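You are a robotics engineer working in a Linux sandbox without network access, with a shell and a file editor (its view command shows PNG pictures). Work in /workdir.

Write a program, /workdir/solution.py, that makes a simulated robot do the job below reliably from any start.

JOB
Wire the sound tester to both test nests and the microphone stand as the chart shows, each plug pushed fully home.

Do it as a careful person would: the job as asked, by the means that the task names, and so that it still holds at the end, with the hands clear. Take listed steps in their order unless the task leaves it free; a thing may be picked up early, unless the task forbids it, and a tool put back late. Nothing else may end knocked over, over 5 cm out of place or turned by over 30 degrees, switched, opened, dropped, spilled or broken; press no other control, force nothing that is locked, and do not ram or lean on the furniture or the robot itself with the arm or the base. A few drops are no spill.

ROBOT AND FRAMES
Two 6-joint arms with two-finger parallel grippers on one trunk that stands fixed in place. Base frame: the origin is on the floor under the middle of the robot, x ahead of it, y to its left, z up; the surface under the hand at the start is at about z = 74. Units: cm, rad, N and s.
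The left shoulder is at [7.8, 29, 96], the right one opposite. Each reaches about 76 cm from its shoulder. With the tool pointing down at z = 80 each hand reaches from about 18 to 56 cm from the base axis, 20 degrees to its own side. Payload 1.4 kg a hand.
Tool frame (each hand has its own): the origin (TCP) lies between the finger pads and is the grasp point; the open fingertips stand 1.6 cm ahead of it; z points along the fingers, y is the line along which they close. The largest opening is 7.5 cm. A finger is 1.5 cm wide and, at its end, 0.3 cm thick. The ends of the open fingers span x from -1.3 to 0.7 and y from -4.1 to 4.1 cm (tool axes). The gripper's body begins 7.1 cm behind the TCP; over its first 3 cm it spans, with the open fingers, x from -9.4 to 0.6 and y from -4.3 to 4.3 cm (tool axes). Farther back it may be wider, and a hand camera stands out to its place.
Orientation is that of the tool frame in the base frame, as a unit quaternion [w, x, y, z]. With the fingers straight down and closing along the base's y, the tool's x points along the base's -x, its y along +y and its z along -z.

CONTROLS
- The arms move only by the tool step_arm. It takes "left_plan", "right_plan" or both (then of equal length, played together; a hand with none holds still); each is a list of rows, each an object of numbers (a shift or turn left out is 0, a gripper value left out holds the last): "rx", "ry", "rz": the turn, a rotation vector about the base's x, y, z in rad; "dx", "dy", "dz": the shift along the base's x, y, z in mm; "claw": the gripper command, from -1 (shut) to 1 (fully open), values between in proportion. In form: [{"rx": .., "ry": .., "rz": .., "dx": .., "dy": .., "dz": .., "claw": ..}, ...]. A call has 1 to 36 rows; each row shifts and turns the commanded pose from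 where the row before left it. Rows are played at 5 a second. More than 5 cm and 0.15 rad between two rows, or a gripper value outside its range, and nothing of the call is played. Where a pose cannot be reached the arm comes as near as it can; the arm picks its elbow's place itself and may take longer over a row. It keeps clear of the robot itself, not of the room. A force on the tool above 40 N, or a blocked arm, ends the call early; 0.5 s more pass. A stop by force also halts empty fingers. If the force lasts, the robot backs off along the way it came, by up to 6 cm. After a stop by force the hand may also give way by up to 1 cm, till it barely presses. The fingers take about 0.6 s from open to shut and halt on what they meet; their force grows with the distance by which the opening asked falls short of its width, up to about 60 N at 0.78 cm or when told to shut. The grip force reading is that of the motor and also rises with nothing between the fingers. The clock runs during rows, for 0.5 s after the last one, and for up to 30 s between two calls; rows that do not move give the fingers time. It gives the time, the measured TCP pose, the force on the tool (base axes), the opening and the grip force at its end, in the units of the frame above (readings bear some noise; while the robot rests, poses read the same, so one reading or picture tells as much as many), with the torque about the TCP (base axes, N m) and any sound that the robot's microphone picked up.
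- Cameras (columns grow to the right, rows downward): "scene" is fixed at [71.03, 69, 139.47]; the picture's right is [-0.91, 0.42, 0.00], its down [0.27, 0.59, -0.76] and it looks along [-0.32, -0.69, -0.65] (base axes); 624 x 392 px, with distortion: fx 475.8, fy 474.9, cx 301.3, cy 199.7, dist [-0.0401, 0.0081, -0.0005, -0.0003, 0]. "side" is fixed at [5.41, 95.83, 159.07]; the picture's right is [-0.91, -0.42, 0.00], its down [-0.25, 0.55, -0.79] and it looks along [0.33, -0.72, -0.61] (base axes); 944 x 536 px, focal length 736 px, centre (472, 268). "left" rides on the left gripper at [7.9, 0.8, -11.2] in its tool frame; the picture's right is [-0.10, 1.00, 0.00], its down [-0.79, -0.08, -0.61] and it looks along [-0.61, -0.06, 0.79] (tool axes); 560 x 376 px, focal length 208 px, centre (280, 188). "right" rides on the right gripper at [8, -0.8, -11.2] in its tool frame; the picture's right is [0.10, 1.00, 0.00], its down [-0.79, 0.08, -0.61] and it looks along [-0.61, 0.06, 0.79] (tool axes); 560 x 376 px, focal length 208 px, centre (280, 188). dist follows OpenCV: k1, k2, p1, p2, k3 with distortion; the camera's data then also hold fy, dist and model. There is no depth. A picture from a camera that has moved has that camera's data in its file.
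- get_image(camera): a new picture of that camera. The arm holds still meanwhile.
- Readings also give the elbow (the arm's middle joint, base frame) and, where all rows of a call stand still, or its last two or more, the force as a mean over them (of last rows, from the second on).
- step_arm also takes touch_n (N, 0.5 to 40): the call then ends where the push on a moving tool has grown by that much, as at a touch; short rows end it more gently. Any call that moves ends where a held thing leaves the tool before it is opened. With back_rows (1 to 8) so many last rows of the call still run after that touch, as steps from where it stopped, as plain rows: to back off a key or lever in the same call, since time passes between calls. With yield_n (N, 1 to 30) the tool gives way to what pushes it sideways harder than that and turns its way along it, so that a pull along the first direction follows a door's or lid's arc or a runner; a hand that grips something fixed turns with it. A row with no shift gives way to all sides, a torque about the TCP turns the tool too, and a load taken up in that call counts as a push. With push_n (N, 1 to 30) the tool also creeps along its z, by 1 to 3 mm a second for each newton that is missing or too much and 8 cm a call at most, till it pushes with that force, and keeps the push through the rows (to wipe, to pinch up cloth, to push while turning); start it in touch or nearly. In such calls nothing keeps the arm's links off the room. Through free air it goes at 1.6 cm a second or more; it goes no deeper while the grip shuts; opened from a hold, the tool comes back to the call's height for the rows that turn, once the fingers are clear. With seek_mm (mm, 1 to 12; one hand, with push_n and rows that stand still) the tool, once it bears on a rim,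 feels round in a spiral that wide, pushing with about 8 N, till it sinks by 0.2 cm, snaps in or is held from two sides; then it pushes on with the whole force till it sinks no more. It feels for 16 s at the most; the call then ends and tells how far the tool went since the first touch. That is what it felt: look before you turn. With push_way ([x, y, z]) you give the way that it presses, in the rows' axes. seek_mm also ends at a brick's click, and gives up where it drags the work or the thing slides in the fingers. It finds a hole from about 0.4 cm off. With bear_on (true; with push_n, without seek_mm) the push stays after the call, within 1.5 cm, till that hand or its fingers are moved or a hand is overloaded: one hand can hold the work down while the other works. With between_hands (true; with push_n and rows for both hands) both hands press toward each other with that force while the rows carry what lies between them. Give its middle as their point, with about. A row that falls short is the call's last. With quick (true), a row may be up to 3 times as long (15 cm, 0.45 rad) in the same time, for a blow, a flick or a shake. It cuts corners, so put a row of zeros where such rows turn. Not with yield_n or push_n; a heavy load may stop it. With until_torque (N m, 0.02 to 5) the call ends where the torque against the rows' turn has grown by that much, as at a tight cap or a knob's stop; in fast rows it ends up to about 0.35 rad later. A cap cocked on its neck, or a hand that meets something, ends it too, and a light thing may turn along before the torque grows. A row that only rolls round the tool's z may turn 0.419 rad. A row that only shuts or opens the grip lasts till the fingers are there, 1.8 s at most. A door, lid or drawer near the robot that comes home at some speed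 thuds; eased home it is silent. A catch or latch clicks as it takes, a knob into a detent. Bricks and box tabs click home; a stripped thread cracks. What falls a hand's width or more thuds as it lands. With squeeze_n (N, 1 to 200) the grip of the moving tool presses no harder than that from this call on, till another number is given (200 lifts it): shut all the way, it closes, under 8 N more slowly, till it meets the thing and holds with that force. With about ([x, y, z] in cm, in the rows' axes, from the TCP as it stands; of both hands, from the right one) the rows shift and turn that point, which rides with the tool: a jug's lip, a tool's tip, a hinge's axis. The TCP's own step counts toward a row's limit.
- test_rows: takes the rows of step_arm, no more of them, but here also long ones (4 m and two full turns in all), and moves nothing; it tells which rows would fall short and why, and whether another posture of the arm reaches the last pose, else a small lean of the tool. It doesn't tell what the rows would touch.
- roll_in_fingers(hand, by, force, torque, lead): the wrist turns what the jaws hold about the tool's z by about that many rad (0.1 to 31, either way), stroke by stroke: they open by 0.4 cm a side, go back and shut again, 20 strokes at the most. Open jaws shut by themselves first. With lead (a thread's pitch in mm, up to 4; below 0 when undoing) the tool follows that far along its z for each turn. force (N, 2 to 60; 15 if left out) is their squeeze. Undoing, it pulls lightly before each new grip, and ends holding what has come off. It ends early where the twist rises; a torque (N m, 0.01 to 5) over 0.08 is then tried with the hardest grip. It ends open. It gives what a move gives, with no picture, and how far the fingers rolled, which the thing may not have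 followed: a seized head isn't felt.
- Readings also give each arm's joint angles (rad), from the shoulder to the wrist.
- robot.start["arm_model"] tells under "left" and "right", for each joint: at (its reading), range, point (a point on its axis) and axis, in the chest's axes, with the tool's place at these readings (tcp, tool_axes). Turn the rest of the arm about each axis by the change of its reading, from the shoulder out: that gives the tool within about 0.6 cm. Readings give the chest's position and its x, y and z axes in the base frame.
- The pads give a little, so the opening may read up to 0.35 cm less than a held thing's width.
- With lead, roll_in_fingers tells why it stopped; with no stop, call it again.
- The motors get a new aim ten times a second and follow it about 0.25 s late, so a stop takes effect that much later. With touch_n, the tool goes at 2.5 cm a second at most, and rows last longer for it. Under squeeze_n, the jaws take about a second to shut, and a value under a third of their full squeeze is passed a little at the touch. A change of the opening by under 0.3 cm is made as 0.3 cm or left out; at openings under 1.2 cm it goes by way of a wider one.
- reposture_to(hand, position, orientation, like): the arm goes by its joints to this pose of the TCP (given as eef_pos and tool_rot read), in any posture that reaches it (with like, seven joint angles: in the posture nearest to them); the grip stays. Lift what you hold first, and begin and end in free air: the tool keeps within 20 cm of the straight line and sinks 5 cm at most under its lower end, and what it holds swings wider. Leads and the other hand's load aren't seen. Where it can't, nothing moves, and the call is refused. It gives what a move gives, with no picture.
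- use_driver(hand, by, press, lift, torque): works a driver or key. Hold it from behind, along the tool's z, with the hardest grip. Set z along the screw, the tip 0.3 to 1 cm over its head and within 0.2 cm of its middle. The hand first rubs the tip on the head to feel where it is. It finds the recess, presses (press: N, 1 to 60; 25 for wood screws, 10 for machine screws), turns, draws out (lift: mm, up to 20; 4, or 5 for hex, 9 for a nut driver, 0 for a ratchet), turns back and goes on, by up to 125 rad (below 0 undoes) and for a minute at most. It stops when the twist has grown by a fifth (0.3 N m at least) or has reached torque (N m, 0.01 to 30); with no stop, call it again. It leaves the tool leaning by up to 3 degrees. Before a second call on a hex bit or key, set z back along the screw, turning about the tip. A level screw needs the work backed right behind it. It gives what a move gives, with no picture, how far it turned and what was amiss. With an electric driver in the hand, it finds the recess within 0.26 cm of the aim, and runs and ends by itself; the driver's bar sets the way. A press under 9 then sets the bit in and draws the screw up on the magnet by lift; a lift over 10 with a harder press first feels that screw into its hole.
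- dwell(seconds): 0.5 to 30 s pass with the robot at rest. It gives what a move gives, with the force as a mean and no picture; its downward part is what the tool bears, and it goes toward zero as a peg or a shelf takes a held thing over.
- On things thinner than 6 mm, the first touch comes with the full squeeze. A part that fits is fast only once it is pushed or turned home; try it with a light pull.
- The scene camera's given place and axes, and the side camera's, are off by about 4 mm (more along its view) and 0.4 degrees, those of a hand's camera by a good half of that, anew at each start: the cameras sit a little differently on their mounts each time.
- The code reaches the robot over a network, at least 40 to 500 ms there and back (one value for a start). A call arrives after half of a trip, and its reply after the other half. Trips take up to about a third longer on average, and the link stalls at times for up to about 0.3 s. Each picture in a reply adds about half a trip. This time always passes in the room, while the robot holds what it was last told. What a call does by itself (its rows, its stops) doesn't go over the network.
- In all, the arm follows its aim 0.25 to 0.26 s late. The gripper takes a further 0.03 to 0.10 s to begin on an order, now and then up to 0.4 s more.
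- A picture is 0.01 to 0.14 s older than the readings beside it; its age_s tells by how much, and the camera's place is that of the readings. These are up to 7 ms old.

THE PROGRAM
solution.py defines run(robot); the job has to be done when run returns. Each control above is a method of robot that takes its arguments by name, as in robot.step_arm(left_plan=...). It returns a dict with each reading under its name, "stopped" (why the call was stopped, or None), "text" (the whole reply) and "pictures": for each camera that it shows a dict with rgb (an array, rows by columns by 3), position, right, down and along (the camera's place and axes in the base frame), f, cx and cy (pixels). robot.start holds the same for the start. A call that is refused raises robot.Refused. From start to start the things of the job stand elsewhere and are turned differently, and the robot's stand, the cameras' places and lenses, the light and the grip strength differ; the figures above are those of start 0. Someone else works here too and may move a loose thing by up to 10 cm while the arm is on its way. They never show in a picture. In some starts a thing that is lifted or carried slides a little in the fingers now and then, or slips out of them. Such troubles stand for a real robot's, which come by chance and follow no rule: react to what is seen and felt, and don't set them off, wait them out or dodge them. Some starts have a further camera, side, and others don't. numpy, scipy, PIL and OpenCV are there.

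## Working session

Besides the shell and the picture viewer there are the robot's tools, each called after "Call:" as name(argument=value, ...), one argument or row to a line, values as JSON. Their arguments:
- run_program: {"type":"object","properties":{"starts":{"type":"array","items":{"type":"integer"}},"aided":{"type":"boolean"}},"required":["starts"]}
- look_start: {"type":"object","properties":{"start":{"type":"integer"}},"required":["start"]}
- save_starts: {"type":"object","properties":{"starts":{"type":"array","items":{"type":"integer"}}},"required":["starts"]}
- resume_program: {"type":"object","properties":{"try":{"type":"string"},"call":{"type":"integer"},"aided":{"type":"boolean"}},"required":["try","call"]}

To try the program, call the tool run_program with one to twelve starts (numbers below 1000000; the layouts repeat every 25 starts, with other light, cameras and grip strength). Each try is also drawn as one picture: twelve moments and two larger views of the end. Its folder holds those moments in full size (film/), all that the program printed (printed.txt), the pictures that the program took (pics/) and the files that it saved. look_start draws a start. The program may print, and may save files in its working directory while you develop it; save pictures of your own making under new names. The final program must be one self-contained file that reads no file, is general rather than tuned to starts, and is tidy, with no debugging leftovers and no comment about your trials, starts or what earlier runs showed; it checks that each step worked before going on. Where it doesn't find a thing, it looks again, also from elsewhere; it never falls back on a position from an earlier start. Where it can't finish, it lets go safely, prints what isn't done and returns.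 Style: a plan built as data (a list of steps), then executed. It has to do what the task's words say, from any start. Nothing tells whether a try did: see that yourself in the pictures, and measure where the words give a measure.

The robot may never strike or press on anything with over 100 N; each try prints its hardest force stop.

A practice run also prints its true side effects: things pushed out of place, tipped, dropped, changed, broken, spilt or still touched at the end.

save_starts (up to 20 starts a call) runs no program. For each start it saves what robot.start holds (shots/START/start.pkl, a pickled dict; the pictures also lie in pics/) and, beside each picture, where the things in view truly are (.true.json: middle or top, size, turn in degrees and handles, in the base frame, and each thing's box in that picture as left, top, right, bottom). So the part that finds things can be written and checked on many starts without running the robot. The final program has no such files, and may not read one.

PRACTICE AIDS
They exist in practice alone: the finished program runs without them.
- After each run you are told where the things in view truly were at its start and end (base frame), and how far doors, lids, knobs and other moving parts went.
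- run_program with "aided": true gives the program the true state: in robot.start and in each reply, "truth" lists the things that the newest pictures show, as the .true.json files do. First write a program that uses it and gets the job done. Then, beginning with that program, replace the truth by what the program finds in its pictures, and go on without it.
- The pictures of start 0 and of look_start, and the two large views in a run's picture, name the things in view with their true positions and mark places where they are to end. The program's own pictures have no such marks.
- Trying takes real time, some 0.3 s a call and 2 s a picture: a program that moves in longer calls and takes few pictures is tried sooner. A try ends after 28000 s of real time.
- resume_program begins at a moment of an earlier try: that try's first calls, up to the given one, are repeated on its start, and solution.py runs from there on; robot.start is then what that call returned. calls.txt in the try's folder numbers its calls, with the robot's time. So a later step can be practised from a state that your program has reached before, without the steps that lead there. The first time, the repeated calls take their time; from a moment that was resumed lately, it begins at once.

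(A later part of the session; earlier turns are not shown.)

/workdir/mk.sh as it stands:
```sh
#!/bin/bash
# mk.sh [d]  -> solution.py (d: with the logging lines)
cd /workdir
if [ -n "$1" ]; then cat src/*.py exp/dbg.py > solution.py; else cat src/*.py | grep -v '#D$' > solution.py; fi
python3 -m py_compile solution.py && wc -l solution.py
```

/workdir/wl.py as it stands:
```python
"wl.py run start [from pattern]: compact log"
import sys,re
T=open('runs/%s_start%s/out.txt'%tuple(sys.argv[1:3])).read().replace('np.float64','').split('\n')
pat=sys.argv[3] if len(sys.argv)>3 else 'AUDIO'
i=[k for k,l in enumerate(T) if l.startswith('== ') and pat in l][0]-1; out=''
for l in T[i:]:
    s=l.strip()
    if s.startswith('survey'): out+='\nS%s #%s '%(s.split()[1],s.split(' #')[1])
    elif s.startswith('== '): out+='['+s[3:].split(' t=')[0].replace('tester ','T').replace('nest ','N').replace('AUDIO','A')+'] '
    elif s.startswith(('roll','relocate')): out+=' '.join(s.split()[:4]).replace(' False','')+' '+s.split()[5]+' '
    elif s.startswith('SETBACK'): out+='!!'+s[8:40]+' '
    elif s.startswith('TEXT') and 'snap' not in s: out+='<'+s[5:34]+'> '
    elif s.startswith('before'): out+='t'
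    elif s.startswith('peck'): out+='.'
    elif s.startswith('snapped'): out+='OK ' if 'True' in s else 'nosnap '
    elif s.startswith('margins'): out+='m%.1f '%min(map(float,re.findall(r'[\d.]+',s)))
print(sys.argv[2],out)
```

```bash
cd /workdir && cat dev.py | head -60; cat res.py; cat exp/dbg.py | head -120
```

```text
import glob, pickle, json, numpy as np
np.set_printoptions(precision=2,suppress=True,linewidth=220)
log=lambda *a:None
for _f in sorted(glob.glob('/workdir/src/*.py')): exec(compile(open(_f).read(),_f,'exec'))
from mont import mont
from cam import load, truth
def origin(i):
    t=[x for x in truth(i) if 'speaker' in x['name']][0]['centre']
    return np.array([t[0]-10.8,t[1]-22 if t[1]>5 else t[1]+22,74.])
def draw(view,s=2,extra=None):
    im=cv2.resize(view.rgb[...,::-1].astype(np.uint8),None,fx=s,fy=s,interpolation=cv2.INTER_CUBIC)
    im[cv2.resize(view.free,None,fx=s,fy=s)<.5]//=2
    e=visible_edges(view)
    for P,col in (((e[0] if e else None),(255,0,255)),(extra,(0,255,0))):
        if P is not None:
            for u in view.project(P): cv2.circle(im,tuple(np.round(((u+.5)*s-.5)*8).astype(int).tolist()),7,col,-1,cv2.LINE_AA,3)
    return im
"res.py run start pic [tries]: build solution.py to resume at the advance whose log block has #pic; prints the call"
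import sys,re,os,pickle
run,st,pic=sys.argv[1:4]; d='runs/%s_start%s'%(run,st); B=open(d+'/out.txt').read().split('== ')
i=[k for k,b in enumerate(B) if re.search(r'(roll|relocate).*#%s '%pic,b) or k and re.search(r'survey.*#%s '%pic,B[k-1])][0]
seated=[]
for b in B[1:i]:
    name=b.split('\n')[0].split(' t=')[0]
    if 'snapped True' in b: seated.append(name)
    if name.startswith('unplug') and 'pop' in b: seated.remove(name[7:])
n,last,line=re.findall(r'survey (\d+) .*? #(\d+) (.*)',B[i-1])[-1]
loose=[[None if p=='-' else tuple(map(float,re.match(r'\((.*)\)',p).group(1).split(','))) for p in l.split()[1:]] for l in line.split('|')]
T=open('exp/sweep.py').read(); a=T.index("        for lead in job.leads[:3]"); b=T.index("        for arm in job.arms: job.settle")
socket=B[i].split(' t=')[0]
T=T[:a]+'''        loose=%r
        for lead in job.leads:
            lead.seated=[s for s in %r if s in lead.sockets]
            lead.loose=[p and Plug(lead.colour,np.array([p[0],p[1],.6]),-heading(np.radians(p[2])),.9) for p in loose.pop(0)] if len(lead.seated)<2 else []
'''%(loose,seated)+T[b:]
T=T.replace("partial(job.join, job.leads[3], False)","partial(job.join, [l for l in job.leads if %r in l.sockets][0], 2)"%socket)
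if len(sys.argv)>4: T=T.replace("        for arm in job.arms: job.settle","        %s\n        for arm in job.arms: job.settle"%sys.argv[4])
os.system('./mk.sh d'); open('solution.py','a').write(T); print(d,'call',int(last)-1,socket,seated,loose)


import pickle, time
np.set_printoptions(precision=2,suppress=True,linewidth=220)
LOG=open('out.txt','w')
def log(*a): print(*a,file=LOG,flush=True)
SPY=None
def things(r):
    t=r.get('truth',[]); return t['things'] if isinstance(t,dict) else t
class Spy:
    def __init__(s,robot):
        s.r=robot; s.start=robot.start; s.Refused=robot.Refused; s.n=0; s.truth=things(robot.start); s.time=0; s.last=robot.start; s.keep=[]; s.calls=[]; s.misses=[]; s.margins=[]
        sp=[x for x in s.truth if 'speaker' in x['name']]
        s.o=np.array([sp[0]['centre'][0]-10.8,sp[0]['centre'][1]-22 if sp[0]['centre'][1]>5 else sp[0]['centre'][1]+22,74.]) if sp else None
    def __getattr__(s,k):
        def f(**kw):
            r=getattr(s.r,k)(**kw); s.n+=1
            if r.get('stopped'): log('STOP',s.n,r['stopped'][:110])
            s.calls.append((s.n,k,kw,{a:b for a,b in r.items() if a not in ('pictures','truth','text')}))
            if s.n%20==0: pickle.dump(s.calls,open('calls.pkl','wb'))
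            for l in r['text'].split('\n'):
                if 'stops so far' in l: continue
                if not l.startswith(('left','right','chest','time')) and k!='get_image': log('     TEXT',s.n,l[:200])
                elif 'heard' in l: log('     TEXT',s.n,k,l[:200])
            if k=='get_image': s.truth=things(r); s.pic=s.n
            else: s.last=r; s.time=r['time']
            return r
        return f
def spy(robot):
    global SPY
    SPY=Spy(robot); look=Rig.look
    def spied(self,arm,loaded=False):
        v=SPY.view=look(self,arm,loaded); SPY.keep.append(dict(n=SPY.n,arm=arm.name,p=v.p,R=v.R,q=v.quality,opening=arm.opening,mount=arm.mount,pose=arm.pose,truth=SPY.truth,o=SPY.o,errors=arm.errors,joints=arm.q))
        if len(SPY.keep)%10==0: pickle.dump(SPY.keep,open('keep.pkl','wb'))
        return v
    Rig.look=spied
    return SPY
def true_near(colour,point):
    T=[dict(x,c=np.array(x['centre'])-SPY.o) for x in SPY.truth if x['name']==colour+' plug'] if SPY.o is not None else []
    return min(T,key=lambda x:np.linalg.norm(x['c']-point),default=None)
def centre(p): return p.at((PIN_LENGTH[p.colour]-4)/2)
def check_plug(p):
    yaw=np.degrees(np.arctan2(-p.way[1],-p.way[0])); t=true_near(p.colour,centre(p))
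    s='#%d %s(%.1f,%.1f,%d)%.2f'%(SPY.pic,p.colour[0],*p.nose[:2],yaw,p.score)
    if t: s+=' err %s %d tilt %d'%(centre(p)-t['c'],(yaw-t['yaw']-90+90)%180-90,t['tilt'])+' est %.1f'%(90-np.degrees(p.dip))
    return s
def check_leads(job):
    return '#%d '%SPY.pic+' | '.join(l.colour[0]+' '+' '.join('-' if p is None else '(%.0f,%.0f,%d)%.1f'%(*p.nose[:2],np.degrees(np.arctan2(-p.way[1],-p.way[0])),p.score) for p in l.loose) for l in job.leads if l.loose)
def check_held(ins,view):
    p,R=ins.arm.pose_in(view); est=ins.held.moved(p,R); t=true_near(est.colour,centre(est))
    s='#%d sh %.2f e%.0f op %.2f rd %s F %s rot %s'%(SPY.pic,ins.shift,ins.corners[-1].max(),ins.arm.opening,ins.offset(),(ins.axes@SPY.last[ins.arm.name+'_force']).round(),(ins.axes@np.degrees(turn_between(ins.R,R))).round(1))
    if t: s+=' | true-est %s tilt %d'%(ins.axes@(t['c']-centre(est)),t['tilt'])
    return s
def in_hand(job,arm,held,name,edge=None,gap=0):
    v=SPY.view; p,R=arm.pose_in(v); t=true_near(held.colour,centre(held.moved(p,R))); true=held
    if t:
        flat=unit(np.cross(UP,R[:,1])); flat*=np.sign(flat@R[:,0]); a=np.radians(t['tilt'])
        way=R.T@(np.sin(a)*flat-np.cos(a)*UP)
        if name=='after': way=held.way
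        way=unit(way*[1,0,1]); c=R.T@(t['c']-p); c[1]=0
        true=Plug(held.colour,c-way*(PIN_LENGTH[held.colour]-4)/2,way)
    log('     %s #%d q%.2f %s beta %.1f (%.1f) mid %s (%s) op %.2f'%(name,SPY.pic,v.quality,held.colour[0],-np.degrees(true.dip),-np.degrees(held.dip),true.middle[::2],held.middle[::2],arm.opening),*(['edge',(R.T@(edge-p))[::2],'F',(R.T@SPY.last[arm.name+'_force']).round(),'gap %.2f'%gap] if edge is not None else []))
def finish(job):
    pickle.dump(SPY.misses,open('misses.pkl','wb'))
    pickle.dump(SPY.calls,open('calls.pkl','wb'))
    pickle.dump(SPY.keep,open('keep.pkl','wb')); job.picture('scene')
    log('END t=%.0f'%SPY.time,[(l.sockets,len(l.seated)) for l in job.leads if l.loose])
    if SPY.o is not None: log(*['%s%s t%d'%(x['name'][0],np.array(x['centre'])-SPY.o,x['tilt']) for x in SPY.truth if 'plug' in x['name']])
```

```bash
cd /workdir && python3 wl.py 031 520 | cut -c1-260 | head -70; python3 wl.py 031 513 | cut -c1-260 | head -70
```

```text
520 
S1 #361 w (-15,-1,3)0.7 (-15,-5,-6)0.9 | w (-19,8,-34)0.9 (-22,4,-33)0.9 [TA 2] roll left 0.3 w(-14.7,-5.4,-5)0.96 <hoist [-24.   10.    0.6]> 
S1 #389 w (-23,11,-65)0.9 (-20,-13,123)0.9 | w (-19,8,-35)0.9 (-22,4,-33)0.7 [TA 2] roll left 0.0 w(-23.3,10.7,-65)0.89 t.OK 
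S1 #445 w (-21,-13,39)0.9 | w (-19,8,-35)0.9 (-22,4,-33)1.0 [N2 A] roll right 0.0 w(-20.6,-13.5,40)0.96 t..OK 
S1 #511 w (-18,8,-34)1.0 (-21,4,-33)0.9 [TA 1] roll left 0.0 w(-21.5,3.8,-33)0.91 t..nosnap !!the plug doesn't snap in <recover back_out something ho> <recover put_down something ho> 
S2 #594 w (-11,5,-84)1.0 (-7,3,35)0.7 [TA 1] roll left 0.0 w(-11.5,4.7,-84)0.95 tttt...OK 
S5 #720 w (-4,8,-100)0.6 [N1 A] [unplug TA 1 [-24.   16.    0.6]] <733 stopped in row 5 (left ha> <735 heard: pop> 
S1 #746 w (-23,15,-1)0.8 (-21,5,23)1.0 [TA 1] roll left 0.0 w(-21.1,4.7,24)0.96 t.OK 
S2 #791 w (-6,9,50)0.8 [N1 A] [unplug TA 1 [-24.   16.    0.6]] <810 heard: pop> !!something holds the hand back <recover back_out something ho> <recover put_down something ho> 
S2 #826 w (-13,11,-56)0.9 (-10,15,-37)0.6 [TA 1] roll left 0.0 w(-13.2,10.8,-55)0.93 t....OK 
S2 #901 w (-8,8,-65)0.7 [N1 A] roll left 0.3 w(-7.9,7.7,-65)0.74 !!the fingers can't get down to th 
S2 #921 w (-8,7,-71)0.7 [N1 A] relocate left 0.6 w(-7.9,6.8,-71)0.68 !!the fingers can't get down to th 
S2 #942 w (-8,7,-68)0.7 [N1 A] relocate left 0.9 w(-7.9,6.5,-68)0.68 <965 stopped in row 10 (left h> !!stopped in row 10 (left hand): t <972 heard: thud> 
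S3 #974 w (-16,18,23)1.0 [N1 A] roll left 0.0 w(-16.4,17.3,11)0.87 tttt!!the plug won't tilt in the finge 
S1 #1058 w (-16,9,6)0.9 [N1 A] roll left 0.0 w(-16.5,8.9,7)0.87 tttt!!the plug won't tilt in the finge 
S1 #1136 w (-16,7,-40)0.9 [N1 A] roll left 0.0 w(-16.4,7.6,-40)0.96 !!the plug is held too near its no 
S1 #1168 w (-20,7,-71)1.0 [N1 A] roll left -0.3 w(-19.6,7.3,-71)0.99 tttt!!the plug won't tilt in the finge 
S1 #1247 w (-18,9,-54)1.0 [N1 A] roll left 0.0 w(-18.0,9.4,-55)1.00 tttt!!the plug won't tilt in the finge 
S1 #1323 w (-18,8,6)1.0 [N1 A] roll left -0.3 w(-18.4,7.9,9)1.00 .OK 
513 
S1 #336 w (-27,-4,18)0.9 (-26,-9,19)1.0 | w (-23,3,-6)0.9 (-23,8,-8)0.9 [TA 2] roll left 0.0 w(-27.3,-4.2,18)0.95 <hoist [-24.   20.    0.6]> 
S1 #360 w (-24,21,-73)0.8 (-17,-3,87)0.9 | w (-20,10,-78)0.9 (-18,8,-63)0.7 m0.0 [TA 2] !!something holds the hand back 
S3 #371 w (-24,20,-72)0.9 (-17,-3,87)1.0 | w (-20,10,-78)0.9 (-18,7,-61)0.7 [TA 2] !!something holds the hand back 
S3 #382 w (-24,20,-72)1.0 (-17,-3,87)1.0 | w (-20,10,-78)0.9 (-18,7,-61)0.7 [TA 2] roll left -0.3 w(-17.2,-2.7,88)0.99 t.OK 
S1 #435 w (-17,18,19)0.9 | w (-20,10,-78)0.8 (-18,7,-63)0.9 [N2 A] relocate left 0.0 w(-17.2,18.3,1)0.97 <tethered True [-20.62  31.78 > 
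S1 #463 w (-14,-12,52)0.9 | w (-20,10,-78)0.8 (-18,8,-63)0.9 [N2 A] roll right 0.0 w(-13.9,-11.7,50)0.43 t.nosnap !!the plug doesn't snap in 
S1 #536 w (-16,-16,11)0.9 | w (-20,10,-78)0.9 (-18,8,-63)0.9 [N2 A] roll right 0.0 w(-16.4,-16.2,11)0.98 t.nosnap !!the plug doesn't snap in 
S1 #605 w (-20,-18,12)1.0 | w (-20,10,-79)0.8 (-18,8,-63)0.9 [N2 A] roll right 0.0 w(-20.5,-18.0,13)0.98 t.nosnap !!the plug doesn't snap in 
S1 #682 w (-20,-14,-3)0.9 | w (-20,10,-78)0.8 (-18,7,-63)0.8 [N2 A] roll right 0.0 w(-19.9,-14.4,-4)0.97 t.nosnap !!the plug doesn't snap in [unplug TA 2 [-24.   14.    0.6]] <760 heard: pop> 
S2 #773 w (-19,13,-71)0.9 (-21,-3,60)1.0 | w (-20,10,-73)0.7 (-18,7,-62)0.8 m0.6 [TA 2] roll left 0.0 w(-21.3,-2.9,60)0.95 t.OK 
S1 #822 w (-17,12,50)0.8 | w (-20,10,-78)0.8 (-18,7,-64)0.8 m1.9 [N2 A] relocate left 0.0 w(-17.3,12.0,49)0.48 <tethered True [-20.4   31.73 > 
S1 #851 w (-18,-16,44)0.9 | w (-20,10,-79)0.8 (-18,7,-64)0.8 [N2 A] roll right -0.3 w(-18.3,-16.0,44)1.00 t.nosnap !!the plug doesn't snap in 
S1 #915 w (-15,-19,-18)0.9 | w (-20,10,-78)0.8 (-18,7,-64)0.8 [N2 A] roll right 0.0 w(-15.2,-19.2,-18)0.95 t.OK 
S1 #969 w (-20,10,-78)0.9 (-18,7,-63)0.9 [TA 1] roll left 0.0 w(-19.7,10.0,-78)0.90 t.OK 
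S1 #1019 w (-17,8,-27)0.9 [N1 A] roll left 0.0 w(-17.3,8.0,-27)0.93 t.OK 
```

```bash
cd /workdir && cat src/58_insertion.py
```

```text
# ---------------------------------------------------------------- plugging in

SLANT = np.radians(30)  # of a plug in the fingers: when it is upright, the hand and its camera then clear the bench
LEAST_SLANT = np.radians(25.5)
FINGER_BACK = np.array([-1.9, 0, 0.07])  # a point on the fingers' sloping back edge
OFF_FINGER_BACK = np.array([-0.749, 0, 0.663])
EDGE_PITCH = {"red": 0.38, "white": 0.3, "yellow": 0.05}  # of the hand, at which a slanted pin still clears the bench
STANDBY = (-6, 0, 4)  # the offset at which a plug is turned upright


class Socket:
    """An arm's work at a socket.

    Offsets are those of the held pin's tip from the socket: ahead in the arm's plane, aside, and up."""

    SHIFTS = np.arange(-1.0, 1.2, 0.025)
    AIMS = np.arange(-1.2, 1.21, 0.025)

    def __init__(self, rig, arm, name):
        self.rig, self.arm, self.name = rig, arm, name
        self.colour, self.place = SOCKETS[name][2], socket_place(name)
        self.bearing, self.edge = arm.bearing(self.place), self.place + [FRONT, 0, 0]
        self.axes = np.array([heading(self.bearing), heading(self.bearing + np.pi / 2), UP])
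        self.home = -PIN_LENGTH[self.colour] * UP
        self.picked = arm.held or self.slanted(0.9 * UP, SLANT)
        self.expect(self.picked)

    @property
    def snapped(self):
        return "snap" in self.rig.heard

    @property
    def has_slant(self):
        return -self.held.dip > LEAST_SLANT + 0.02

    def slanted(self, middle, slant):
        way = np.array([np.cos(slant), 0, np.sin(slant)])
        return Plug(self.colour, middle + way * BODY_LENGTH / 2, way)

    def expect(self, held):
        """Take this as the plug's pose in the tool's frame."""
        self.held = self.expected = held
        self.shift, self.corners = 0.0, [np.zeros(1)]  #D
        self.R = tool_axes(self.bearing, np.pi / 2 - max(-held.dip, LEAST_SLANT))

    def pose(self, offset, R=None):
        R = self.R if R is None else R
        return self.place + np.asarray(offset) @ self.axes - R @ self.held.tip, R

    def offset(self, pose=None):
        p, R = pose or self.arm.pose
        return self.axes @ (p + R @ self.held.tip - self.place)

    def over_edge(self, height, edge=None):
        """The pose with the backs of the fingers so high over a place on a box's front edge."""
        edge = self.edge if edge is None else edge
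        for_reach = np.interp(np.linalg.norm(self.arm.from_shoulder(edge)), (46.3, 53.3), (0.05, 0.26))
        R = tool_axes(0, max(EDGE_PITCH[self.colour], for_reach))
        return edge - R @ (FINGER_BACK + height * UP), R

    def in_reach(self):
        return self.arm.reaches(self.pose((0, 0, 1))) and self.arm.reaches(self.over_edge(3))

    def before_edge(self, gap, aside):
        return self.edge + [-gap, aside, 5], tool_axes(self.bearing / 2, 0.35)

    def true_pose(self, force=0.0):
        """A new view, and the tool's pose as it shows it, else as the joints do."""
        view = self.rig.look(self.arm, loaded=force > 0)
        self.arm.check_hold()
        p, R = self.arm.pose
        return view, self.arm.pose_in(view) if view.quality > PLACED else (p + UP * 0.025 * force, R)

    def look(self, force=0.0):
        """The offset, after allowing for how far the plug has slid along in the fingers."""
        view, pose = self.true_pose(force)
        if not force:
            evidence = rear_corners(view, self.arm.mount, self.expected, self.SHIFTS)
            self.shift, self.corners = self.SHIFTS[evidence.argmax()], [10 * evidence]  #D
            if evidence.max() > 0.6:
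                self.held = replace(self.expected, nose=self.expected.at(self.SHIFTS[evidence.argmax()]))
        log('      F%2d q%.2f' % (force, view.quality), 'seen', self.offset(pose), check_held(self, view))  #D
        return self.offset(pose)

    def tilted(self, edge, gap):
        """The picked plug's pose once the box's edge has lifted it, up to this place and gap under the fingers."""
        (x, _, depth), before = self.picked.middle, -self.picked.dip
        slant = 0.34 + 0.168 * depth - 0.087 * edge[2] + 0.12 * max(before, 0) - 0.4 * max(gap - 0.13, 0)
        depth = 0.65 + 0.68 * depth + 0.3 * before - 0.8 * PLUG_RADIUS[self.colour]
        return self.slanted(np.array([x, 0, depth]), max(slant, -self.held.dip))

    def tilt_on_edge(self, aside):
        """Tilt the plug in a light hold: the box's edge lifts its rear till the fingers land on the edge too.

        The hand comes from so far aside, which draws a loop of the cable from under the fingers."""
        self.rig.move(self.arm, self.before_edge(11, aside), *[self.before_edge(6, aside / 5)] * bool(aside),
                      self.over_edge(3.4), speed=2.5)
        self.true_pose()
        in_hand(self.rig, self.arm, self.held, 'before', self.edge, aside)  #D
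        self.rig.move(self.arm, self.over_edge(2.5), speed=1, within=0.12)
        self.rig.grip(self.arm, 0, squeeze=3)
        for heights, forces in ((np.linspace(2.2, -0.2, 13), np.linspace(0, 4, 13)), ([-0.2] * 3, [5, 6.5, 8])):
            self.rig.press(self.arm, [self.over_edge(height) for height in heights], forces, FINGER_BACK,
                           tool_axes(0, EDGE_PITCH[self.colour])[:, 2])
            p, R = self.true_pose(forces[-1])[1]
            edge = (self.edge - p) @ R
            gap = (edge - FINGER_BACK) @ OFF_FINGER_BACK
            held = self.tilted(edge, gap)
            in_hand(self.rig, self.arm, held, 'pressed', self.edge, gap)  #D
            landed = gap < 0.2 and (edge[2] < 0.3 or -held.dip > LEAST_SLANT)
            if landed:
                break
        self.rig.grip(self.arm, 0)
        self.expect(held)
        self.arm.held = held
        return landed or gap < 0.4 and self.has_slant

    def give_slant(self, lead, y, seated):
        """Tilt the plug at one edge after another till it has its slant; the lead lies at this y."""
        for trial in range(4):
            self.edge = next((edge for edge in lead.edges(self.name, seated)
                              if self.arm.reaches(self.over_edge(3, edge), 0.01)), self.edge)
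            tilted = self.tilt_on_edge(lead.sides(self.edge, y)[trial])
            if not (tilted and abs(self.edge - self.place)[1] < 1 and self.lift_off()):
                self.rig.back_out(self.arm)
            if tilted:
                return
            lead.blocked.append(self.edge)
        raise Setback("the plug won't tilt in the fingers")

    def lift_off(self):
        """Rise from the edge and lean the hand back in stages; False if a cable over the gripper holds it down."""
        try:
            self.rig.move(self.arm, self.over_edge(3.5), speed=1, free=False)
            for pose in glide(self.arm, self.arm.pose, self.pose(STANDBY), 2.5)[1:-2:2]:
                self.rig.move(self.arm, pose, speed=2.5, free=False)
        except Stopped:
            log('   TEXT hooked')  #D
            return False
        return True

    def approach(self):
        """Bring the plug upright over the socket."""
        if np.linalg.norm((self.offset() - STANDBY)[:2]) > 6:
            self.rig.move(self.arm, (self.place + [-15, 0, 5], tool_axes(self.bearing / 2, 0.35)), speed=2.5)
        self.rig.move(self.arm, self.pose(STANDBY), speed=2.5)
        self.look()
        in_hand(self.rig, self.arm, self.expected, 'after')  #D
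        self.rig.move(self.arm, self.pose((0, 0, 1.6)), speed=1.5)
        self.look()
        if (self.held.nose - FINGER[0]) @ self.held.way < 0.05:
            raise Setback("the plug is held too near its nose")

    def sweep(self, start, end):
        """Draw the pin over the box's top beside the socket, to clear away a cable that lies there."""
        self.rig.move(self.arm, self.pose((start, 0.8, 1.6)), self.pose((start, 0.8, 0.3)), speed=1)
        aheads = np.r_[start, np.linspace(start, end, 16)]
        self.rig.press(self.arm, [self.pose((ahead, 0.8, 0)) for ahead in aheads], 0.5 + 0 * aheads, self.held.tip)
        self.rig.move(self.arm, self.pose((end, 0.8, 3)), self.pose((0, 0, 3)), self.pose((0, 0, 1.6)), speed=1)
        self.look()

    def line_up(self, ahead):
        """Bring the tip just over the socket. Sideways it is moved by the wrist, as the first joint has play."""
        aside = self.offset()[1]
        self.rig.move(self.arm, self.pose((ahead, aside if abs(aside) < 0.4 else 0, 0.9)), speed=1)
        for _ in range(4):
            aside = self.look()[1]
            if abs(aside) < 0.06:
                break
            _, R, J = self.arm.truly(self.arm.q)
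            twists = np.c_[np.r_[-aside * self.axes[1], 0, 0, 0], np.r_[np.cross(R @ self.held.tip, UP), UP]]
            for_shift, for_turn = np.linalg.solve(J, twists)[0]
            self.R = turn(UP * np.clip(-for_shift / for_turn, -0.04, 0.04)) @ self.R
            self.rig.move(self.arm, self.pose((ahead, 0, self.offset()[2] - 0.1)))
        self.rig.move(self.arm, self.pose((ahead, self.offset()[1], 0.25)), speed=0.5)

    def push(self, offset, forces, rock=0.0):
        """Press at this offset with these forces in turn, then rock the plug about its tip by so many rad."""
        lean = 0.35 * np.clip((forces[-1] - 12) / 16, 0, 1)
        tilts = [np.array([min(rock, 0.03) * np.sin(3 * angle), rock * np.sin(angle), 0]) @ self.axes
                 for angle in np.arange(1, 12 * (rock > 0)) * np.pi / 6]
        poses = [self.pose(offset, turn(tilt) @ self.R) for tilt in [0 * UP] * len(forces) + tilts + [0 * UP]]
        try:
            self.rig.press(self.arm, poses, np.pad(forces, (0, len(tilts) + 1), "edge"), self.held.tip,
                           unit(lean * self.axes[0] - UP))
        except Stopped as stop:
            print(stop)

    def find_hole(self):
        """Set the tip down at the likeliest places in turn till it sinks in; gives the offset there."""
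        belief = np.exp(-0.5 * (self.AIMS / 0.18) ** 2) + 0.1 * np.exp(-0.5 * (self.AIMS / 0.45) ** 2)
        for _ in range(14):
            ahead = self.AIMS[ndimage.gaussian_filter1d(belief, 4).argmax()]
            self.line_up(ahead)
            offset = self.offset() * [0, 1, 0] + [ahead, 0, -0.2]
            log('     peck %.2f from' % ahead, self.offset())  #D
            self.push(offset, [0, 2, 4, 6])
            seen = self.look(6)
            if 0.1 < -seen[2] < 0.35:
                self.push(offset + [0, 0, -0.2], [8, 10], 0.025)
                seen = self.look(10)
            if -seen[2] >= 0.35:
                return np.r_[seen[0], self.offset()[1], seen[2]]
            belief = belief * (1 - 0.9 * np.exp(-((self.AIMS - seen[0]) / 0.16) ** 4 - (seen[1] / 0.16) ** 2))
            self.push(self.offset() * [1, 1, 0], [3, 0])
            self.rig.move(self.arm, self.pose(self.offset() * [1, 1, 0] + [0, 0, 1.3]), speed=0.7, free=False)
        raise Setback("the pin doesn't find the hole")

    def bear(self, offset, force, rock):
        """Push the plug down the hole at this offset, or pull it up; gives how far it went."""
        ahead, _, height = self.offset()
        self.push([(ahead + offset[0]) / 2, offset[1], height - 0.15 * np.sign(force)], [0.9 * force, force], rock)
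        log('      push %d' % force, self.offset(), (self.axes @ SPY.last[self.arm.name + '_force']).round())  #D
        return abs(height - self.offset()[2])

    def ease(self, offset, force):
        self.push(np.r_[offset[:2], self.offset()[2] + 0.015 * force], [0.6 * force, 0.3 * force, 0])

    def push_home(self, offset):
        """Push harder and harder till the plug snaps in, then rock it onto its seat."""
        force = 9
        for _ in range(20):
            sunk = self.bear(offset, force, np.interp(force, (12, 15, 21), (0, 0.035, 0.09)))
            if self.snapped or force > 29:
                break
            force += 3 * (sunk < 0.3)
        log('     snapped', self.snapped, force)  #D
        if self.snapped:
            force = np.clip(force, 18, 21)
            for share in (0.85, 1):
                self.bear(offset, share * force, 0.045)
        self.ease(offset, force)

    def draw_out(self):
        """Pull harder and harder till the plug comes up with the hand; False if it stays."""
        start = self.offset()
        for force in range(6, 34, 3):
            self.bear(start, -force, np.interp(force, (15, 21), (0, 0.06)))
            if self.offset()[2] > start[2] + 0.04 * force + 0.7:
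                self.rig.move(self.arm, self.pose((0, 0, 3)), speed=1, free=False)
                return self.arm.holds()
        self.ease(start, -force)
        return False

    def take_standing(self):
        """Take hold of the plug that stands in the socket."""
        self.expect(self.slanted(0.9 * UP, SLANT))
        for offset in ([-5, 0, 2], [-2.5, 0, 0.5]):
            self.rig.move(self.arm, self.pose(self.home + offset), speed=2, within=0.2)
            self.rig.look(self.arm)
        poses = glide(self.arm, self.arm.pose, self.pose(self.home + [0, 0, 0.1]), 0.7)
        self.rig.press(self.arm, poses, [0] * len(poses))
        self.rig.take_hold(self.arm, self.held)

    def leave(self):
        self.rig.let_go(self.arm)
        self.rig.move(self.arm, self.pose(self.offset() + [-5, 0, 2]), speed=1.5, free=False)

    def plug_in(self, failures):
        """Push the plug into the socket, after so many failures; False if it sticks without having snapped in."""
        if failures:
            self.sweep(*((2.2, -4.5) if failures % 2 else (-2.4, 3.2)))
        self.rig.heard.discard("snap")
        self.push_home(self.find_hole())
        if not self.snapped:
            if self.draw_out():
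                raise Setback("the plug doesn't snap in")
            self.leave()
            self.take_standing()
            self.push_home(self.offset())
        return self.snapped

    def unplug(self):
        heard = set(self.rig.heard)
        self.take_standing()
        if not self.draw_out():
            self.leave()
            self.take_standing()
            self.push_home(self.offset())
            self.leave()
            raise Setback("the plug doesn't come out")
        self.rig.heard = heard

    def retreat(self):
        self.leave()
        self.rig.move(self.arm, self.pose((-14, 0, 8), tool_axes(self.bearing, 0.5)))
```

```bash
cd /workdir && awk '/#463/,/#682/' runs/031_start513/out.txt | cut -c1-200 | head -110
```

```text
  survey 1 [np.float64(0.84)] #463 w (-14,-12,52)0.9 | w (-20,10,-78)0.8 (-18,8,-63)0.9
== nest 2 AUDIO t=836 crowd [0.13]
   inspect [np.float64(0.69), np.float64(0.68)] [True, True] #468 w(-13.9,-11.7,50)0.43 err [-0.06  0.05  0.29] 22 tilt 72 est 87.6
   roll right 0.0 False #468 w(-13.9,-11.7,50)0.43 err [-0.06  0.05  0.29] 22 tilt 72 est 87.6
    above #471 w(-13.8,-11.7,55)0.84 err [-0.05  0.05  0.29] 27 tilt 72 est 87.6 crowd 0.07
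    contact [-0.03  0.29  0.32] [0.7, -0.3, 5.5] rise 0.59 open 2.37
    shut 1.07
     before #482 q0.72 w beta 16.8 (2.1) mid [0.29 0.92] ([0.22 0.89]) op 1.07 edge [-1.2   3.84] F [ 5. -2. -1.] gap 0.00
     pressed #490 q0.70 w beta 24.7 (29.1) mid [0.28 0.97] ([0.22 0.79]) op 1.15 edge [-2.18 -0.15] F [ 5. -2. -7.] gap 0.06
      F 0 q0.70 seen [-6.05 -0.19  3.26] #497 sh 0.18 e16 op 1.07 rd [-6.06 -0.19  3.26] F [ 3.  1. -1.] rot [-0.   1.   0.3] | true-est [ 0.05 -0.02  0.04] tilt 5
     after #497 q0.70 w beta 29.1 (29.1) mid [0.32 0.9 ] ([0.22 0.79]) op 1.07
      F 0 q0.63 seen [ 0.05 -0.09  1.91] #499 sh 0.18 e16 op 1.07 rd [ 0.05 -0.09  1.91] F [-3. -0.  1.] rot [ 0.1  0.  -0.1] | true-est [ 0.01 -0.04 -0.01] tilt 4
      F 0 q0.61 seen [ 0.1  -0.14  0.92] #501 sh 0.18 e17 op 1.07 rd [ 0.1  -0.14  0.92] F [ 0. -0.  2.] rot [-0.1 -0.1  0.1] | true-est [ 0.05 -0.03 -0.02] tilt 4
      F 0 q0.60 seen [0.06 0.06 0.9 ] #503 sh 0.18 e16 op 1.07 rd [0.06 0.06 0.9 ] F [1. 0. 0.] rot [-0.1 -0.1  0.4] | true-est [ 0.07 -0.01  0.  ] tilt 4
      F 0 q0.60 seen [0.03 0.05 0.87] #505 sh 0.18 e17 op 1.07 rd [0.03 0.05 0.87] F [ 0. -0.  2.] rot [ 0.5  0.  -0.3] | true-est [0.1  0.02 0.03] tilt 4
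     peck -0.00 from [0.05 0.04 0.19]
      F 6 q0.66 seen [ 0.04 -0.02 -0.38] #508 sh 0.18 e17 op 1.07 rd [-0.04 -0.1  -0.51] F [ 3. -1.  5.] rot [ 0.2 -0.3 -0.1] | true-est [ 0.19  0.05 -0.02] tilt 4
      push 9 [-0.13 -0.11 -0.94] [-2.  1. 10.]
      push 9 [-0.14 -0.18 -0.98] [-6.  1. 15.]
      push 12 [-0.3  -0.15 -1.22] [-9.  0. 17.]
      push 15 [-0.39 -0.16 -1.46] [-4.  1. 13.]
      push 18 [-0.47 -0.2  -1.62] [-8.  1. 18.]
      push 21 [-0.38 -0.21 -1.74] [-8.  1. 20.]
      push 24 [-0.33 -0.18 -1.82] [-9.  1. 20.]
      push 27 [-0.26 -0.17 -1.93] [-12.   1.  22.]
      push 30 [-0.29 -0.21 -2.28] [-12.   1.  23.]
     snapped False 30
      push -6 [ 0.42 -0.08 -1.04] [-3.  1. -6.]
      push -9 [ 0.5   0.09 -0.94] [ -1.   0. -13.]
      push -12 [ 0.57 -0.14 -0.85] [ -2.   2. -16.]
      push -15 [ 0.62  0.05 -0.79] [ -3.  -1. -18.]
      push -18 [ 8.61 -0.14 14.59] [-1.  1. -2.]
   SETBACK the plug doesn't snap in
  survey 1 [np.float64(0.88)] #536 w (-16,-16,11)0.9 | w (-20,10,-78)0.9 (-18,8,-63)0.9
== nest 2 AUDIO t=982 crowd [0.]
   inspect [np.float64(0.76), np.float64(0.84)] [True, True] #540 w(-16.4,-16.2,11)0.98 err [0.01 0.01 0.08] 2 tilt 86 est 86.4
   roll right 0.0 False #540 w(-16.4,-16.2,11)0.98 err [0.01 0.01 0.08] 2 tilt 86 est 86.4
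    above #542 w(-16.3,-16.2,11)0.98 err [0.06 0.03 0.08] 2 tilt 86 est 86.4 crowd 0.00
    contact [-0.05 -0.22 -0.03] [-0.5, 0.2, 6.6] rise 0.19 open 2.37
    shut 1.07
     before #553 q0.73 w beta 2.3 (4.0) mid [0.07 0.92] ([-0.15  0.94]) op 1.07 edge [-1.7   3.66] F [ 5. -1. -1.] gap 0.00
     pressed #559 q0.64 w beta 30.5 (30.2) mid [0.1  0.78] ([-0.15  0.83]) op 1.15 edge [-2.25 -0.25] F [ 4. -2. -5.] gap 0.05
      F 0 q0.69 seen [-5.88 -0.03  3.3 ] #566 sh 0.23 e16 op 1.07 rd [-5.88 -0.03  3.3 ] F [ 2.  1. -2.] rot [0.  0.8 0.3] | true-est [-0.09 -0.08  0.1 ] tilt 1
     after #566 q0.69 w beta 30.2 (30.2) mid [0.   0.82] ([-0.15  0.83]) op 1.07
      F 0 q0.63 seen [-0.04  0.01  1.86] #568 sh 0.23 e16 op 1.07 rd [-0.04  0.01  1.86] F [-2. -1.  1.] rot [ 0.3  0.1 -0.1] | true-est [-0.09 -0.06  0.04] tilt 0
      F 0 q0.65 seen [ 0.01 -0.07  1.65] #572 sh 0.23 e17 op 1.07 rd [ 0.01 -0.07  1.65] F [-0.  1.  2.] rot [-0.2  0.1  0.3] | true-est [-0.14  0.    0.05] tilt 0
      F 0 q0.58 seen [0.27 0.01 1.16] #574 sh 0.23 e16 op 1.07 rd [0.27 0.01 1.16] F [0. 0. 2.] rot [ 0.3 -0.6 -0.1] | true-est [-0.02  0.03  0.04] tilt 1
     peck -0.00 from [0.07 0.05 0.35]
      F 6 q0.63 seen [ 0.01 -0.01 -0.38] #577 sh 0.23 e16 op 1.07 rd [-0.09  0.18 -0.47] F [0. 0. 5.] rot [ 0.1 -0.1 -0.2] | true-est [-0.01  0.01 -0.02] tilt 0
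      push 9 [-0.15  0.23 -0.97] [-1. -1. 10.]
      push 9 [-0.18  0.03 -1.12] [-4.  0. 13.]
      push 12 [-0.34  0.29 -1.41] [-6. -0. 18.]
      push 15 [-0.32  0.02 -1.55] [-6.  0. 16.]
      push 18 [-0.26  0.03 -1.62] [-8.  0. 19.]
      push 21 [-0.17  0.03 -1.71] [-9.  1. 21.]
      push 24 [-0.15  0.02 -1.85] [-9. -0. 23.]
      push 27 [-0.15  0.02 -2.01] [-12.   0.  23.]
      push 30 [-0.15 -0.01 -2.27] [-12.  -0.  24.]
     snapped False 30
      push -6 [ 0.57  0.27 -1.18] [-3. -0. -8.]
      push -9 [ 0.61  0.23 -1.  ] [ -2.   0. -12.]
      push -12 [ 0.67  0.15 -0.93] [ -4.   0. -13.]
      push -15 [ 0.74  0.19 -0.83] [ -3.  -0. -16.]
      push -18 [ 9.34  0.43 16.13] [1. 1. 1.]
   SETBACK the plug doesn't snap in
  survey 1 [np.float64(0.88)] #605 w (-20,-18,12)1.0 | w (-20,10,-79)0.8 (-18,8,-63)0.9
== nest 2 AUDIO t=1119 crowd [0.03]
   inspect [np.float64(0.71), np.float64(0.88)] [True, True] #609 w(-20.5,-18.0,13)0.98 err [-0.01 -0.03  0.14] 6 tilt 84 est 84.8
   roll right 0.0 False #609 w(-20.5,-18.0,13)0.98 err [-0.01 -0.03  0.14] 6 tilt 84 est 84.8
    above #611 w(-20.3,-18.0,13)0.98 err [ 0.14 -0.05  0.14] 6 tilt 84 est 84.8 crowd 0.00
    contact [-0.16 -0.   -0.01] [-0.3, -0.6, 7.9] rise 0.26 open 2.37
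    shut 1.07
     before #620 q0.71 w beta 6.5 (5.4) mid [0.1  0.85] ([-0.18  0.88]) op 1.07 edge [-1.74  3.72] F [ 5. -3. -2.] gap 0.00
     pressed #628 q0.65 w beta 26.3 (29.9) mid [0.17 0.74] ([-0.18  0.8 ]) op 1.15 edge [-2.28 -0.26] F [ 4. -2. -5.] gap 0.06
      F 0 q0.64 seen [-6.   -0.14  3.18] #635 sh 0.28 e16 op 1.07 rd [-6.   -0.14  3.18] F [ 3.  1. -2.] rot [0.2 0.7 0.3] | true-est [-0.18  0.01  0.02] tilt 5
     after #635 q0.64 w beta 29.9 (29.9) mid [0.13 0.77] ([-0.18  0.8 ]) op 1.07
      F 0 q0.60 seen [ 0.13 -0.05  1.81] #637 sh 0.28 e16 op 1.07 rd [ 0.13 -0.05  1.81] F [-3. -1.  1.] rot [ 0.3 -0.1  0.2] | true-est [-0.25  0.01 -0.01] tilt 4
      F 0 q0.63 seen [ 0.09 -0.16  1.92] #641 sh 0.20 e15 op 1.07 rd [ 0.09 -0.16  1.92] F [-0. -0.  2.] rot [-0.1  0.   0.2] | true-est [-0.57  0.02 -0.02] tilt 22
      F 0 q0.59 seen [ 0.09 -0.09  0.93] #643 sh 0.20 e15 op 1.07 rd [ 0.09 -0.09  0.93] F [ 1. -0.  2.] rot [ 0.2  0.1 -0.1] | true-est [-0.54  0.06 -0.03] tilt 22
      F 0 q0.61 seen [-0.02 -0.13  0.77] #645 sh 0.20 e14 op 1.07 rd [-0.02 -0.13  0.77] F [ 0. -0.  2.] rot [-0.1 -0.2 -0.4] | true-est [-0.45 -0.01  0.03] tilt 21
      F 0 q0.64 seen [0.08 0.11 0.63] #647 sh 0.20 e13 op 1.07 rd [0.08 0.11 0.63] F [-4.  1.  2.] rot [-0.1 -0.1  0.3] | true-est [-0.45  0.03  0.07] tilt 22
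      F 0 q0.64 seen [0.11 0.13 0.67] #649 sh 0.23 e15 op 1.07 rd [0.11 0.13 0.67] F [2. 0. 0.] rot [ 0.3 -0.3  0.1] | true-est [-0.5  -0.07  0.03] tilt 21
     peck -0.00 from [-0.12  0.27  0.14]
      F 6 q0.64 seen [-0.18  0.08 -0.25] #653 sh 0.23 e15 op 1.07 rd [-0.28  0.14 -0.39] F [-2. -1.  8.] rot [-0.1  0.5 -0.3] | true-est [-0.48 -0.06  0.05] tilt 22
      F10 q0.65 seen [ 0.16  0.06 -0.39] #655 sh 0.23 e15 op 1.07 rd [-0.09  0.03 -0.69] F [ 0. -0.  8.] rot [-0.1 -0.2 -0.6] | true-est [-0.56 -0.01  0.09] tilt 27
      push 9 [ 0.09  0.01 -0.68] [-1.  1. 12.]
      push 12 [ 0.14  0.22 -1.  ] [-2.  0. 14.]
      push 12 [ 0.24  0.11 -1.02] [-1.  1. 14.]
      push 15 [ 0.49  0.02 -1.29] [ 2.  1. 11.]
      push 18 [ 0.59  0.02 -1.74] [ 3.  1. 12.]
      push 18 [ 0.79 -0.01 -2.13] [ 3.  1. 11.]
      push 18 [ 0.94  0.06 -2.44] [ 4.  1. 11.]
      push 18 [ 1.15  0.08 -2.38] [ 1. -0. 12.]
      push 21 [ 1.17  0.09 -2.47] [-1.  1. 15.]
      push 24 [ 1.18  0.09 -2.51] [-2.  1. 16.]
      push 27 [ 1.24  0.08 -2.51] [-6.  1. 19.]
      push 30 [ 1.19  0.1  -2.57] [-5.  1. 21.]
     snapped False 30
      push -6 [3.17 0.11 1.89] [-1.  0. -2.]
   SETBACK the plug doesn't snap in
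  survey 1 [np.float64(0.88)] #682 w (-20,-14,-3)0.9 | w (-20,10,-78)0.8 (-18,7,-63)0.8
```

```bash
cd /workdir && grep -n "snapped\|^== " runs/031_start513/out.txt | cut -c1-100 | paste - - | head -40; awk '/#915/,/#969/' runs/031_start513/out.txt | cut -c1-200 | tail -32; awk '/#682/,/#773/' runs/031_start513/out.txt | grep -v "^      F 0"| cut -c1-200 | head -32
```

```text
3:== stand MIC t=32 crowd [0.03 0.01]	27:     snapped True 15
31:== tester MIC t=130 crowd [0.02]	53:     snapped True 15
57:== nest 2 POWER t=227 crowd [0.08 0.04]	78:     snapped True 21
82:== tester POWER 2 t=324 crowd [0.]	102:     snapped True 15
106:== nest 1 POWER t=424 crowd [0.02 0.02]	125:     snapped True 12
129:== tester POWER 1 t=501 crowd [0.01]	149:     snapped True 12
153:== tester AUDIO 2 t=593 crowd [0.06 0.01]	162:== tester AUDIO 2 t=648 crowd [0.   0.42]
165:== tester AUDIO 2 t=665 crowd [0.   0.32]	168:== tester AUDIO 2 t=684 crowd [0.   0.33]
188:     snapped True 9	192:== nest 2 AUDIO t=776 crowd [0.01]
200:== nest 2 AUDIO t=836 crowd [0.13]	225:     snapped False 30
233:== nest 2 AUDIO t=982 crowd [0.]	257:     snapped False 30
265:== nest 2 AUDIO t=1119 crowd [0.03]	296:     snapped False 30
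300:== nest 2 AUDIO t=1267 crowd [0.01]	324:     snapped False 30
332:== unplug tester AUDIO 2 [-24.   14.    0.6]	342:== tester AUDIO 2 t=1464 crowd [0.2  0.07]
361:     snapped True 15	366:== nest 2 AUDIO t=1558 crowd [0.05]
374:== nest 2 AUDIO t=1623 crowd [0.]	398:     snapped False 30
405:== nest 2 AUDIO t=1752 crowd [0.01]	429:     snapped True 27
433:== tester AUDIO 1 t=1859 crowd [0.1 0.3]	452:     snapped True 12
456:== nest 1 AUDIO t=1947 crowd [0.]	477:     snapped True 12
  survey 1 [np.float64(0.86)] #915 w (-15,-19,-18)0.9 | w (-20,10,-78)0.8 (-18,7,-64)0.8
== nest 2 AUDIO t=1752 crowd [0.01]
   inspect [np.float64(0.74), np.float64(0.82)] [True, True] #919 w(-15.2,-19.2,-18)0.95 err [0.05 0.   0.02] 0 tilt 86 est 87.6
   roll right 0.0 False #919 w(-15.2,-19.2,-18)0.95 err [0.05 0.   0.02] 0 tilt 86 est 87.6
    above #921 w(-15.2,-19.1,-18)1.00 err [0.03 0.06 0.02] 0 tilt 86 est 87.6 crowd 0.00
    contact [ 0.01  0.04 -0.14] [0.9, -0.2, 9.7] rise 0.13 open 2.37
    shut 1.07
     before #928 q0.72 w beta 3.7 (2.5) mid [0.15 0.94] ([-0.07  0.92]) op 1.04 edge [-1.83  3.72] F [ 4. -3. -1.] gap 0.00
     pressed #935 q0.65 w beta 31.4 (29.8) mid [0.15 0.97] ([-0.07  0.81]) op 1.15 edge [-2.26 -0.24] F [ 4. -2. -8.] gap 0.06
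      F 0 q0.67 seen [-5.93  0.04  3.23] #942 sh 0.30 e16 op 1.07 rd [-5.93  0.04  3.23] F [ 3.  1. -1.] rot [-0.1  0.7  0.9] | true-est [ 0.01 -0.06  0.07] tilt 0
     after #942 q0.67 w beta 29.8 (29.8) mid [0.13 0.93] ([-0.07  0.81]) op 1.07
      F 0 q0.60 seen [-0.1  -0.05  1.64] #944 sh 0.28 e16 op 1.07 rd [-0.1  -0.05  1.64] F [-4. -1.  2.] rot [ 0.2  0.3 -0. ] | true-est [-0.05  0.   -0.04] tilt 1
      F 0 q0.63 seen [ 0.12 -0.07  1.64] #948 sh 0.28 e15 op 1.07 rd [ 0.12 -0.07  1.64] F [1. 2. 2.] rot [-0.1  0.2 -0. ] | true-est [-0.03  0.03 -0.04] tilt 1
      F 0 q0.61 seen [ 0.13 -0.01  0.94] #950 sh 0.30 e16 op 1.07 rd [ 0.13 -0.01  0.94] F [0. 1. 3.] rot [-0.1 -0.1  0. ] | true-est [ 0.06 -0.06  0.06] tilt 1
     peck -0.00 from [ 0.09 -0.01  0.32]
      F 6 q0.65 seen [-0.14  0.   -0.5 ] #953 sh 0.30 e16 op 1.07 rd [-0.22  0.03 -0.62] F [ 2. -0.  5.] rot [-0.1  0.2 -0.1] | true-est [ 0.13 -0.01 -0.  ] tilt 1
      push 9 [-0.33  0.11 -1.11] [3. 0. 8.]
      push 9 [-0.3  -0.01 -1.24] [-1.  1. 12.]
      push 12 [-0.45  0.02 -1.49] [-5. -1. 14.]
      push 15 [-0.41 -0.05 -1.64] [-5.  0. 16.]
      push 18 [-0.34 -0.03 -1.69] [-6.  0. 17.]
      push 21 [-0.28 -0.07 -1.79] [-5.  1. 18.]
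      push 24 [-0.24 -0.07 -1.89] [-8.  0. 21.]
     TEXT 961 heard: snap
      push 27 [-0.15 -0.07 -2.15] [-10.   0.  18.]
     snapped True 27
      push 17 [-0.19 -0.05 -2.12] [-6.  0. 18.]
      push 21 [-0.21 -0.05 -2.16] [-8.  1. 18.]
  survey 1 [np.float64(0.79)] #969 w (-20,10,-78)0.9 (-18,7,-63)0.9
  survey 1 [np.float64(0.88)] #682 w (-20,-14,-3)0.9 | w (-20,10,-78)0.8 (-18,7,-63)0.8
== nest 2 AUDIO t=1267 crowd [0.01]
   inspect [np.float64(0.79), np.float64(0.85)] [True, True] #686 w(-19.9,-14.4,-4)0.97 err [ 0.01 -0.    0.09] 2 tilt 87 est 87.1
   roll right 0.0 False #686 w(-19.9,-14.4,-4)0.97 err [ 0.01 -0.    0.09] 2 tilt 87 est 87.1
    above #688 w(-19.9,-14.4,-4)0.99 err [-0.02  0.01  0.09] 2 tilt 87 est 87.1 crowd 0.00
    contact [-0.05 -0.06 -0.06] [0.8, 0.3, 8.3] rise 0.20 open 2.37
    shut 1.07
     before #695 q0.68 w beta 2.4 (3.1) mid [-0.11  0.95] ([-0.13  0.92]) op 1.07 edge [-1.63  3.81] F [ 4. -2. -2.] gap 0.00
     pressed #702 q0.63 w beta 29.6 (30.5) mid [0.01 0.77] ([-0.13  0.81]) op 1.15 edge [-2.36 -0.36] F [ 3. -1. -5.] gap 0.06
     after #709 q0.68 w beta 30.5 (30.5) mid [-0.13  0.79] ([-0.13  0.81]) op 1.07
     peck -0.00 from [-0.18 -0.01  0.1 ]
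      F 6 q0.63 seen [ 0.06  0.01 -0.44] #720 sh 0.10 e16 op 1.07 rd [-0.07 -0.01 -0.54] F [-2.  0.  6.] rot [ 0.1 -0.1 -0.5] | true-est [-0.06 -0.01  0.04] tilt 1
      push 9 [-0.17  0.   -0.98] [-1.  0.  9.]
      push 9 [-0.18  0.04 -1.06] [-3. -0. 13.]
      push 12 [-0.31  0.   -1.34] [-6.  1. 17.]
      push 15 [-0.34  0.01 -1.5 ] [-8.  0. 17.]
      push 18 [-0.32  0.   -1.58] [-8.  0. 19.]
      push 21 [-0.24 -0.   -1.71] [-9.  1. 20.]
      push 24 [-0.21 -0.   -1.81] [-12.   0.  21.]
      push 27 [-0.13 -0.01 -1.92] [-15.   2.  24.]
      push 30 [-0.18 -0.01 -2.29] [-14.   1.  23.]
     snapped False 30
      push -6 [ 0.53  0.14 -1.25] [-7.  0. -6.]
      push -9 [ 0.61  0.21 -1.17] [-6. -1. -9.]
      push -12 [ 0.66  0.   -1.06] [ -6.   1. -13.]
      push -15 [ 0.74  0.19 -0.95] [ -6.  -1. -17.]
      push -18 [ 0.89  0.03 -0.44] [-10.  -0. -14.]
      push -21 [ 9.64  0.27 17.97] [-1.  0. -2.]
   SETBACK the plug doesn't snap in
== unplug tester AUDIO 2 [-24.   14.    0.6]
    shut 1.07
      push -6 [ 0.21 -0.06 -1.19] [-3. -1. -6.]
```

```bash
cd /workdir && cat > a63.py <<'E'
import glob,re,collections
D=collections.defaultdict(list)
for f in sorted(glob.glob('runs/02[3-6]_*/out.txt')+glob.glob('runs/031_*/out.txt')):
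    for b in open(f).read().split('== ')[1:]:
        name=b.split('\n')[0].split(' t=')[0]
        m=re.search(r'roll (left|right)',b)
        for ok,F in re.findall(r'snapped (\w+) (\d+)',b):
            if m: D[name,m.group(1)].append(int(F) if ok=='True' else 99)
for k in sorted(D): print(k,sorted(collections.Counter(D[k]).items()))
E
python3 a63.py
```

```text
('nest 1 AUDIO', 'left') [(9, 4), (12, 15), (15, 14), (18, 3)]
('nest 1 POWER', 'left') [(9, 5), (12, 17), (15, 12), (18, 2)]
('nest 2 AUDIO', 'right') [(12, 7), (15, 20), (18, 6), (21, 1), (27, 2), (99, 6)]
('nest 2 POWER', 'right') [(9, 6), (12, 13), (15, 13), (18, 3), (21, 2), (99, 1)]
('stand MIC', 'right') [(9, 1), (12, 5), (15, 23), (18, 7), (99, 1)]
('tester AUDIO 1', 'left') [(9, 3), (12, 11), (15, 18), (18, 7), (99, 2)]
('tester AUDIO 2', 'left') [(9, 7), (12, 7), (15, 16), (18, 3), (27, 1)]
('tester AUDIO 2', 'right') [(9, 1), (12, 1), (15, 1), (18, 1)]
('tester MIC', 'left') [(9, 1), (12, 2), (15, 5)]
('tester MIC', 'right') [(9, 1), (12, 4), (15, 18), (18, 5)]
('tester POWER 1', 'left') [(9, 7), (12, 13), (15, 14), (18, 1), (21, 1)]
('tester POWER 2', 'left') [(9, 2), (12, 8), (15, 7), (18, 1), (99, 4)]
('tester POWER 2', 'right') [(9, 4), (12, 5), (15, 9), (18, 1)]
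```

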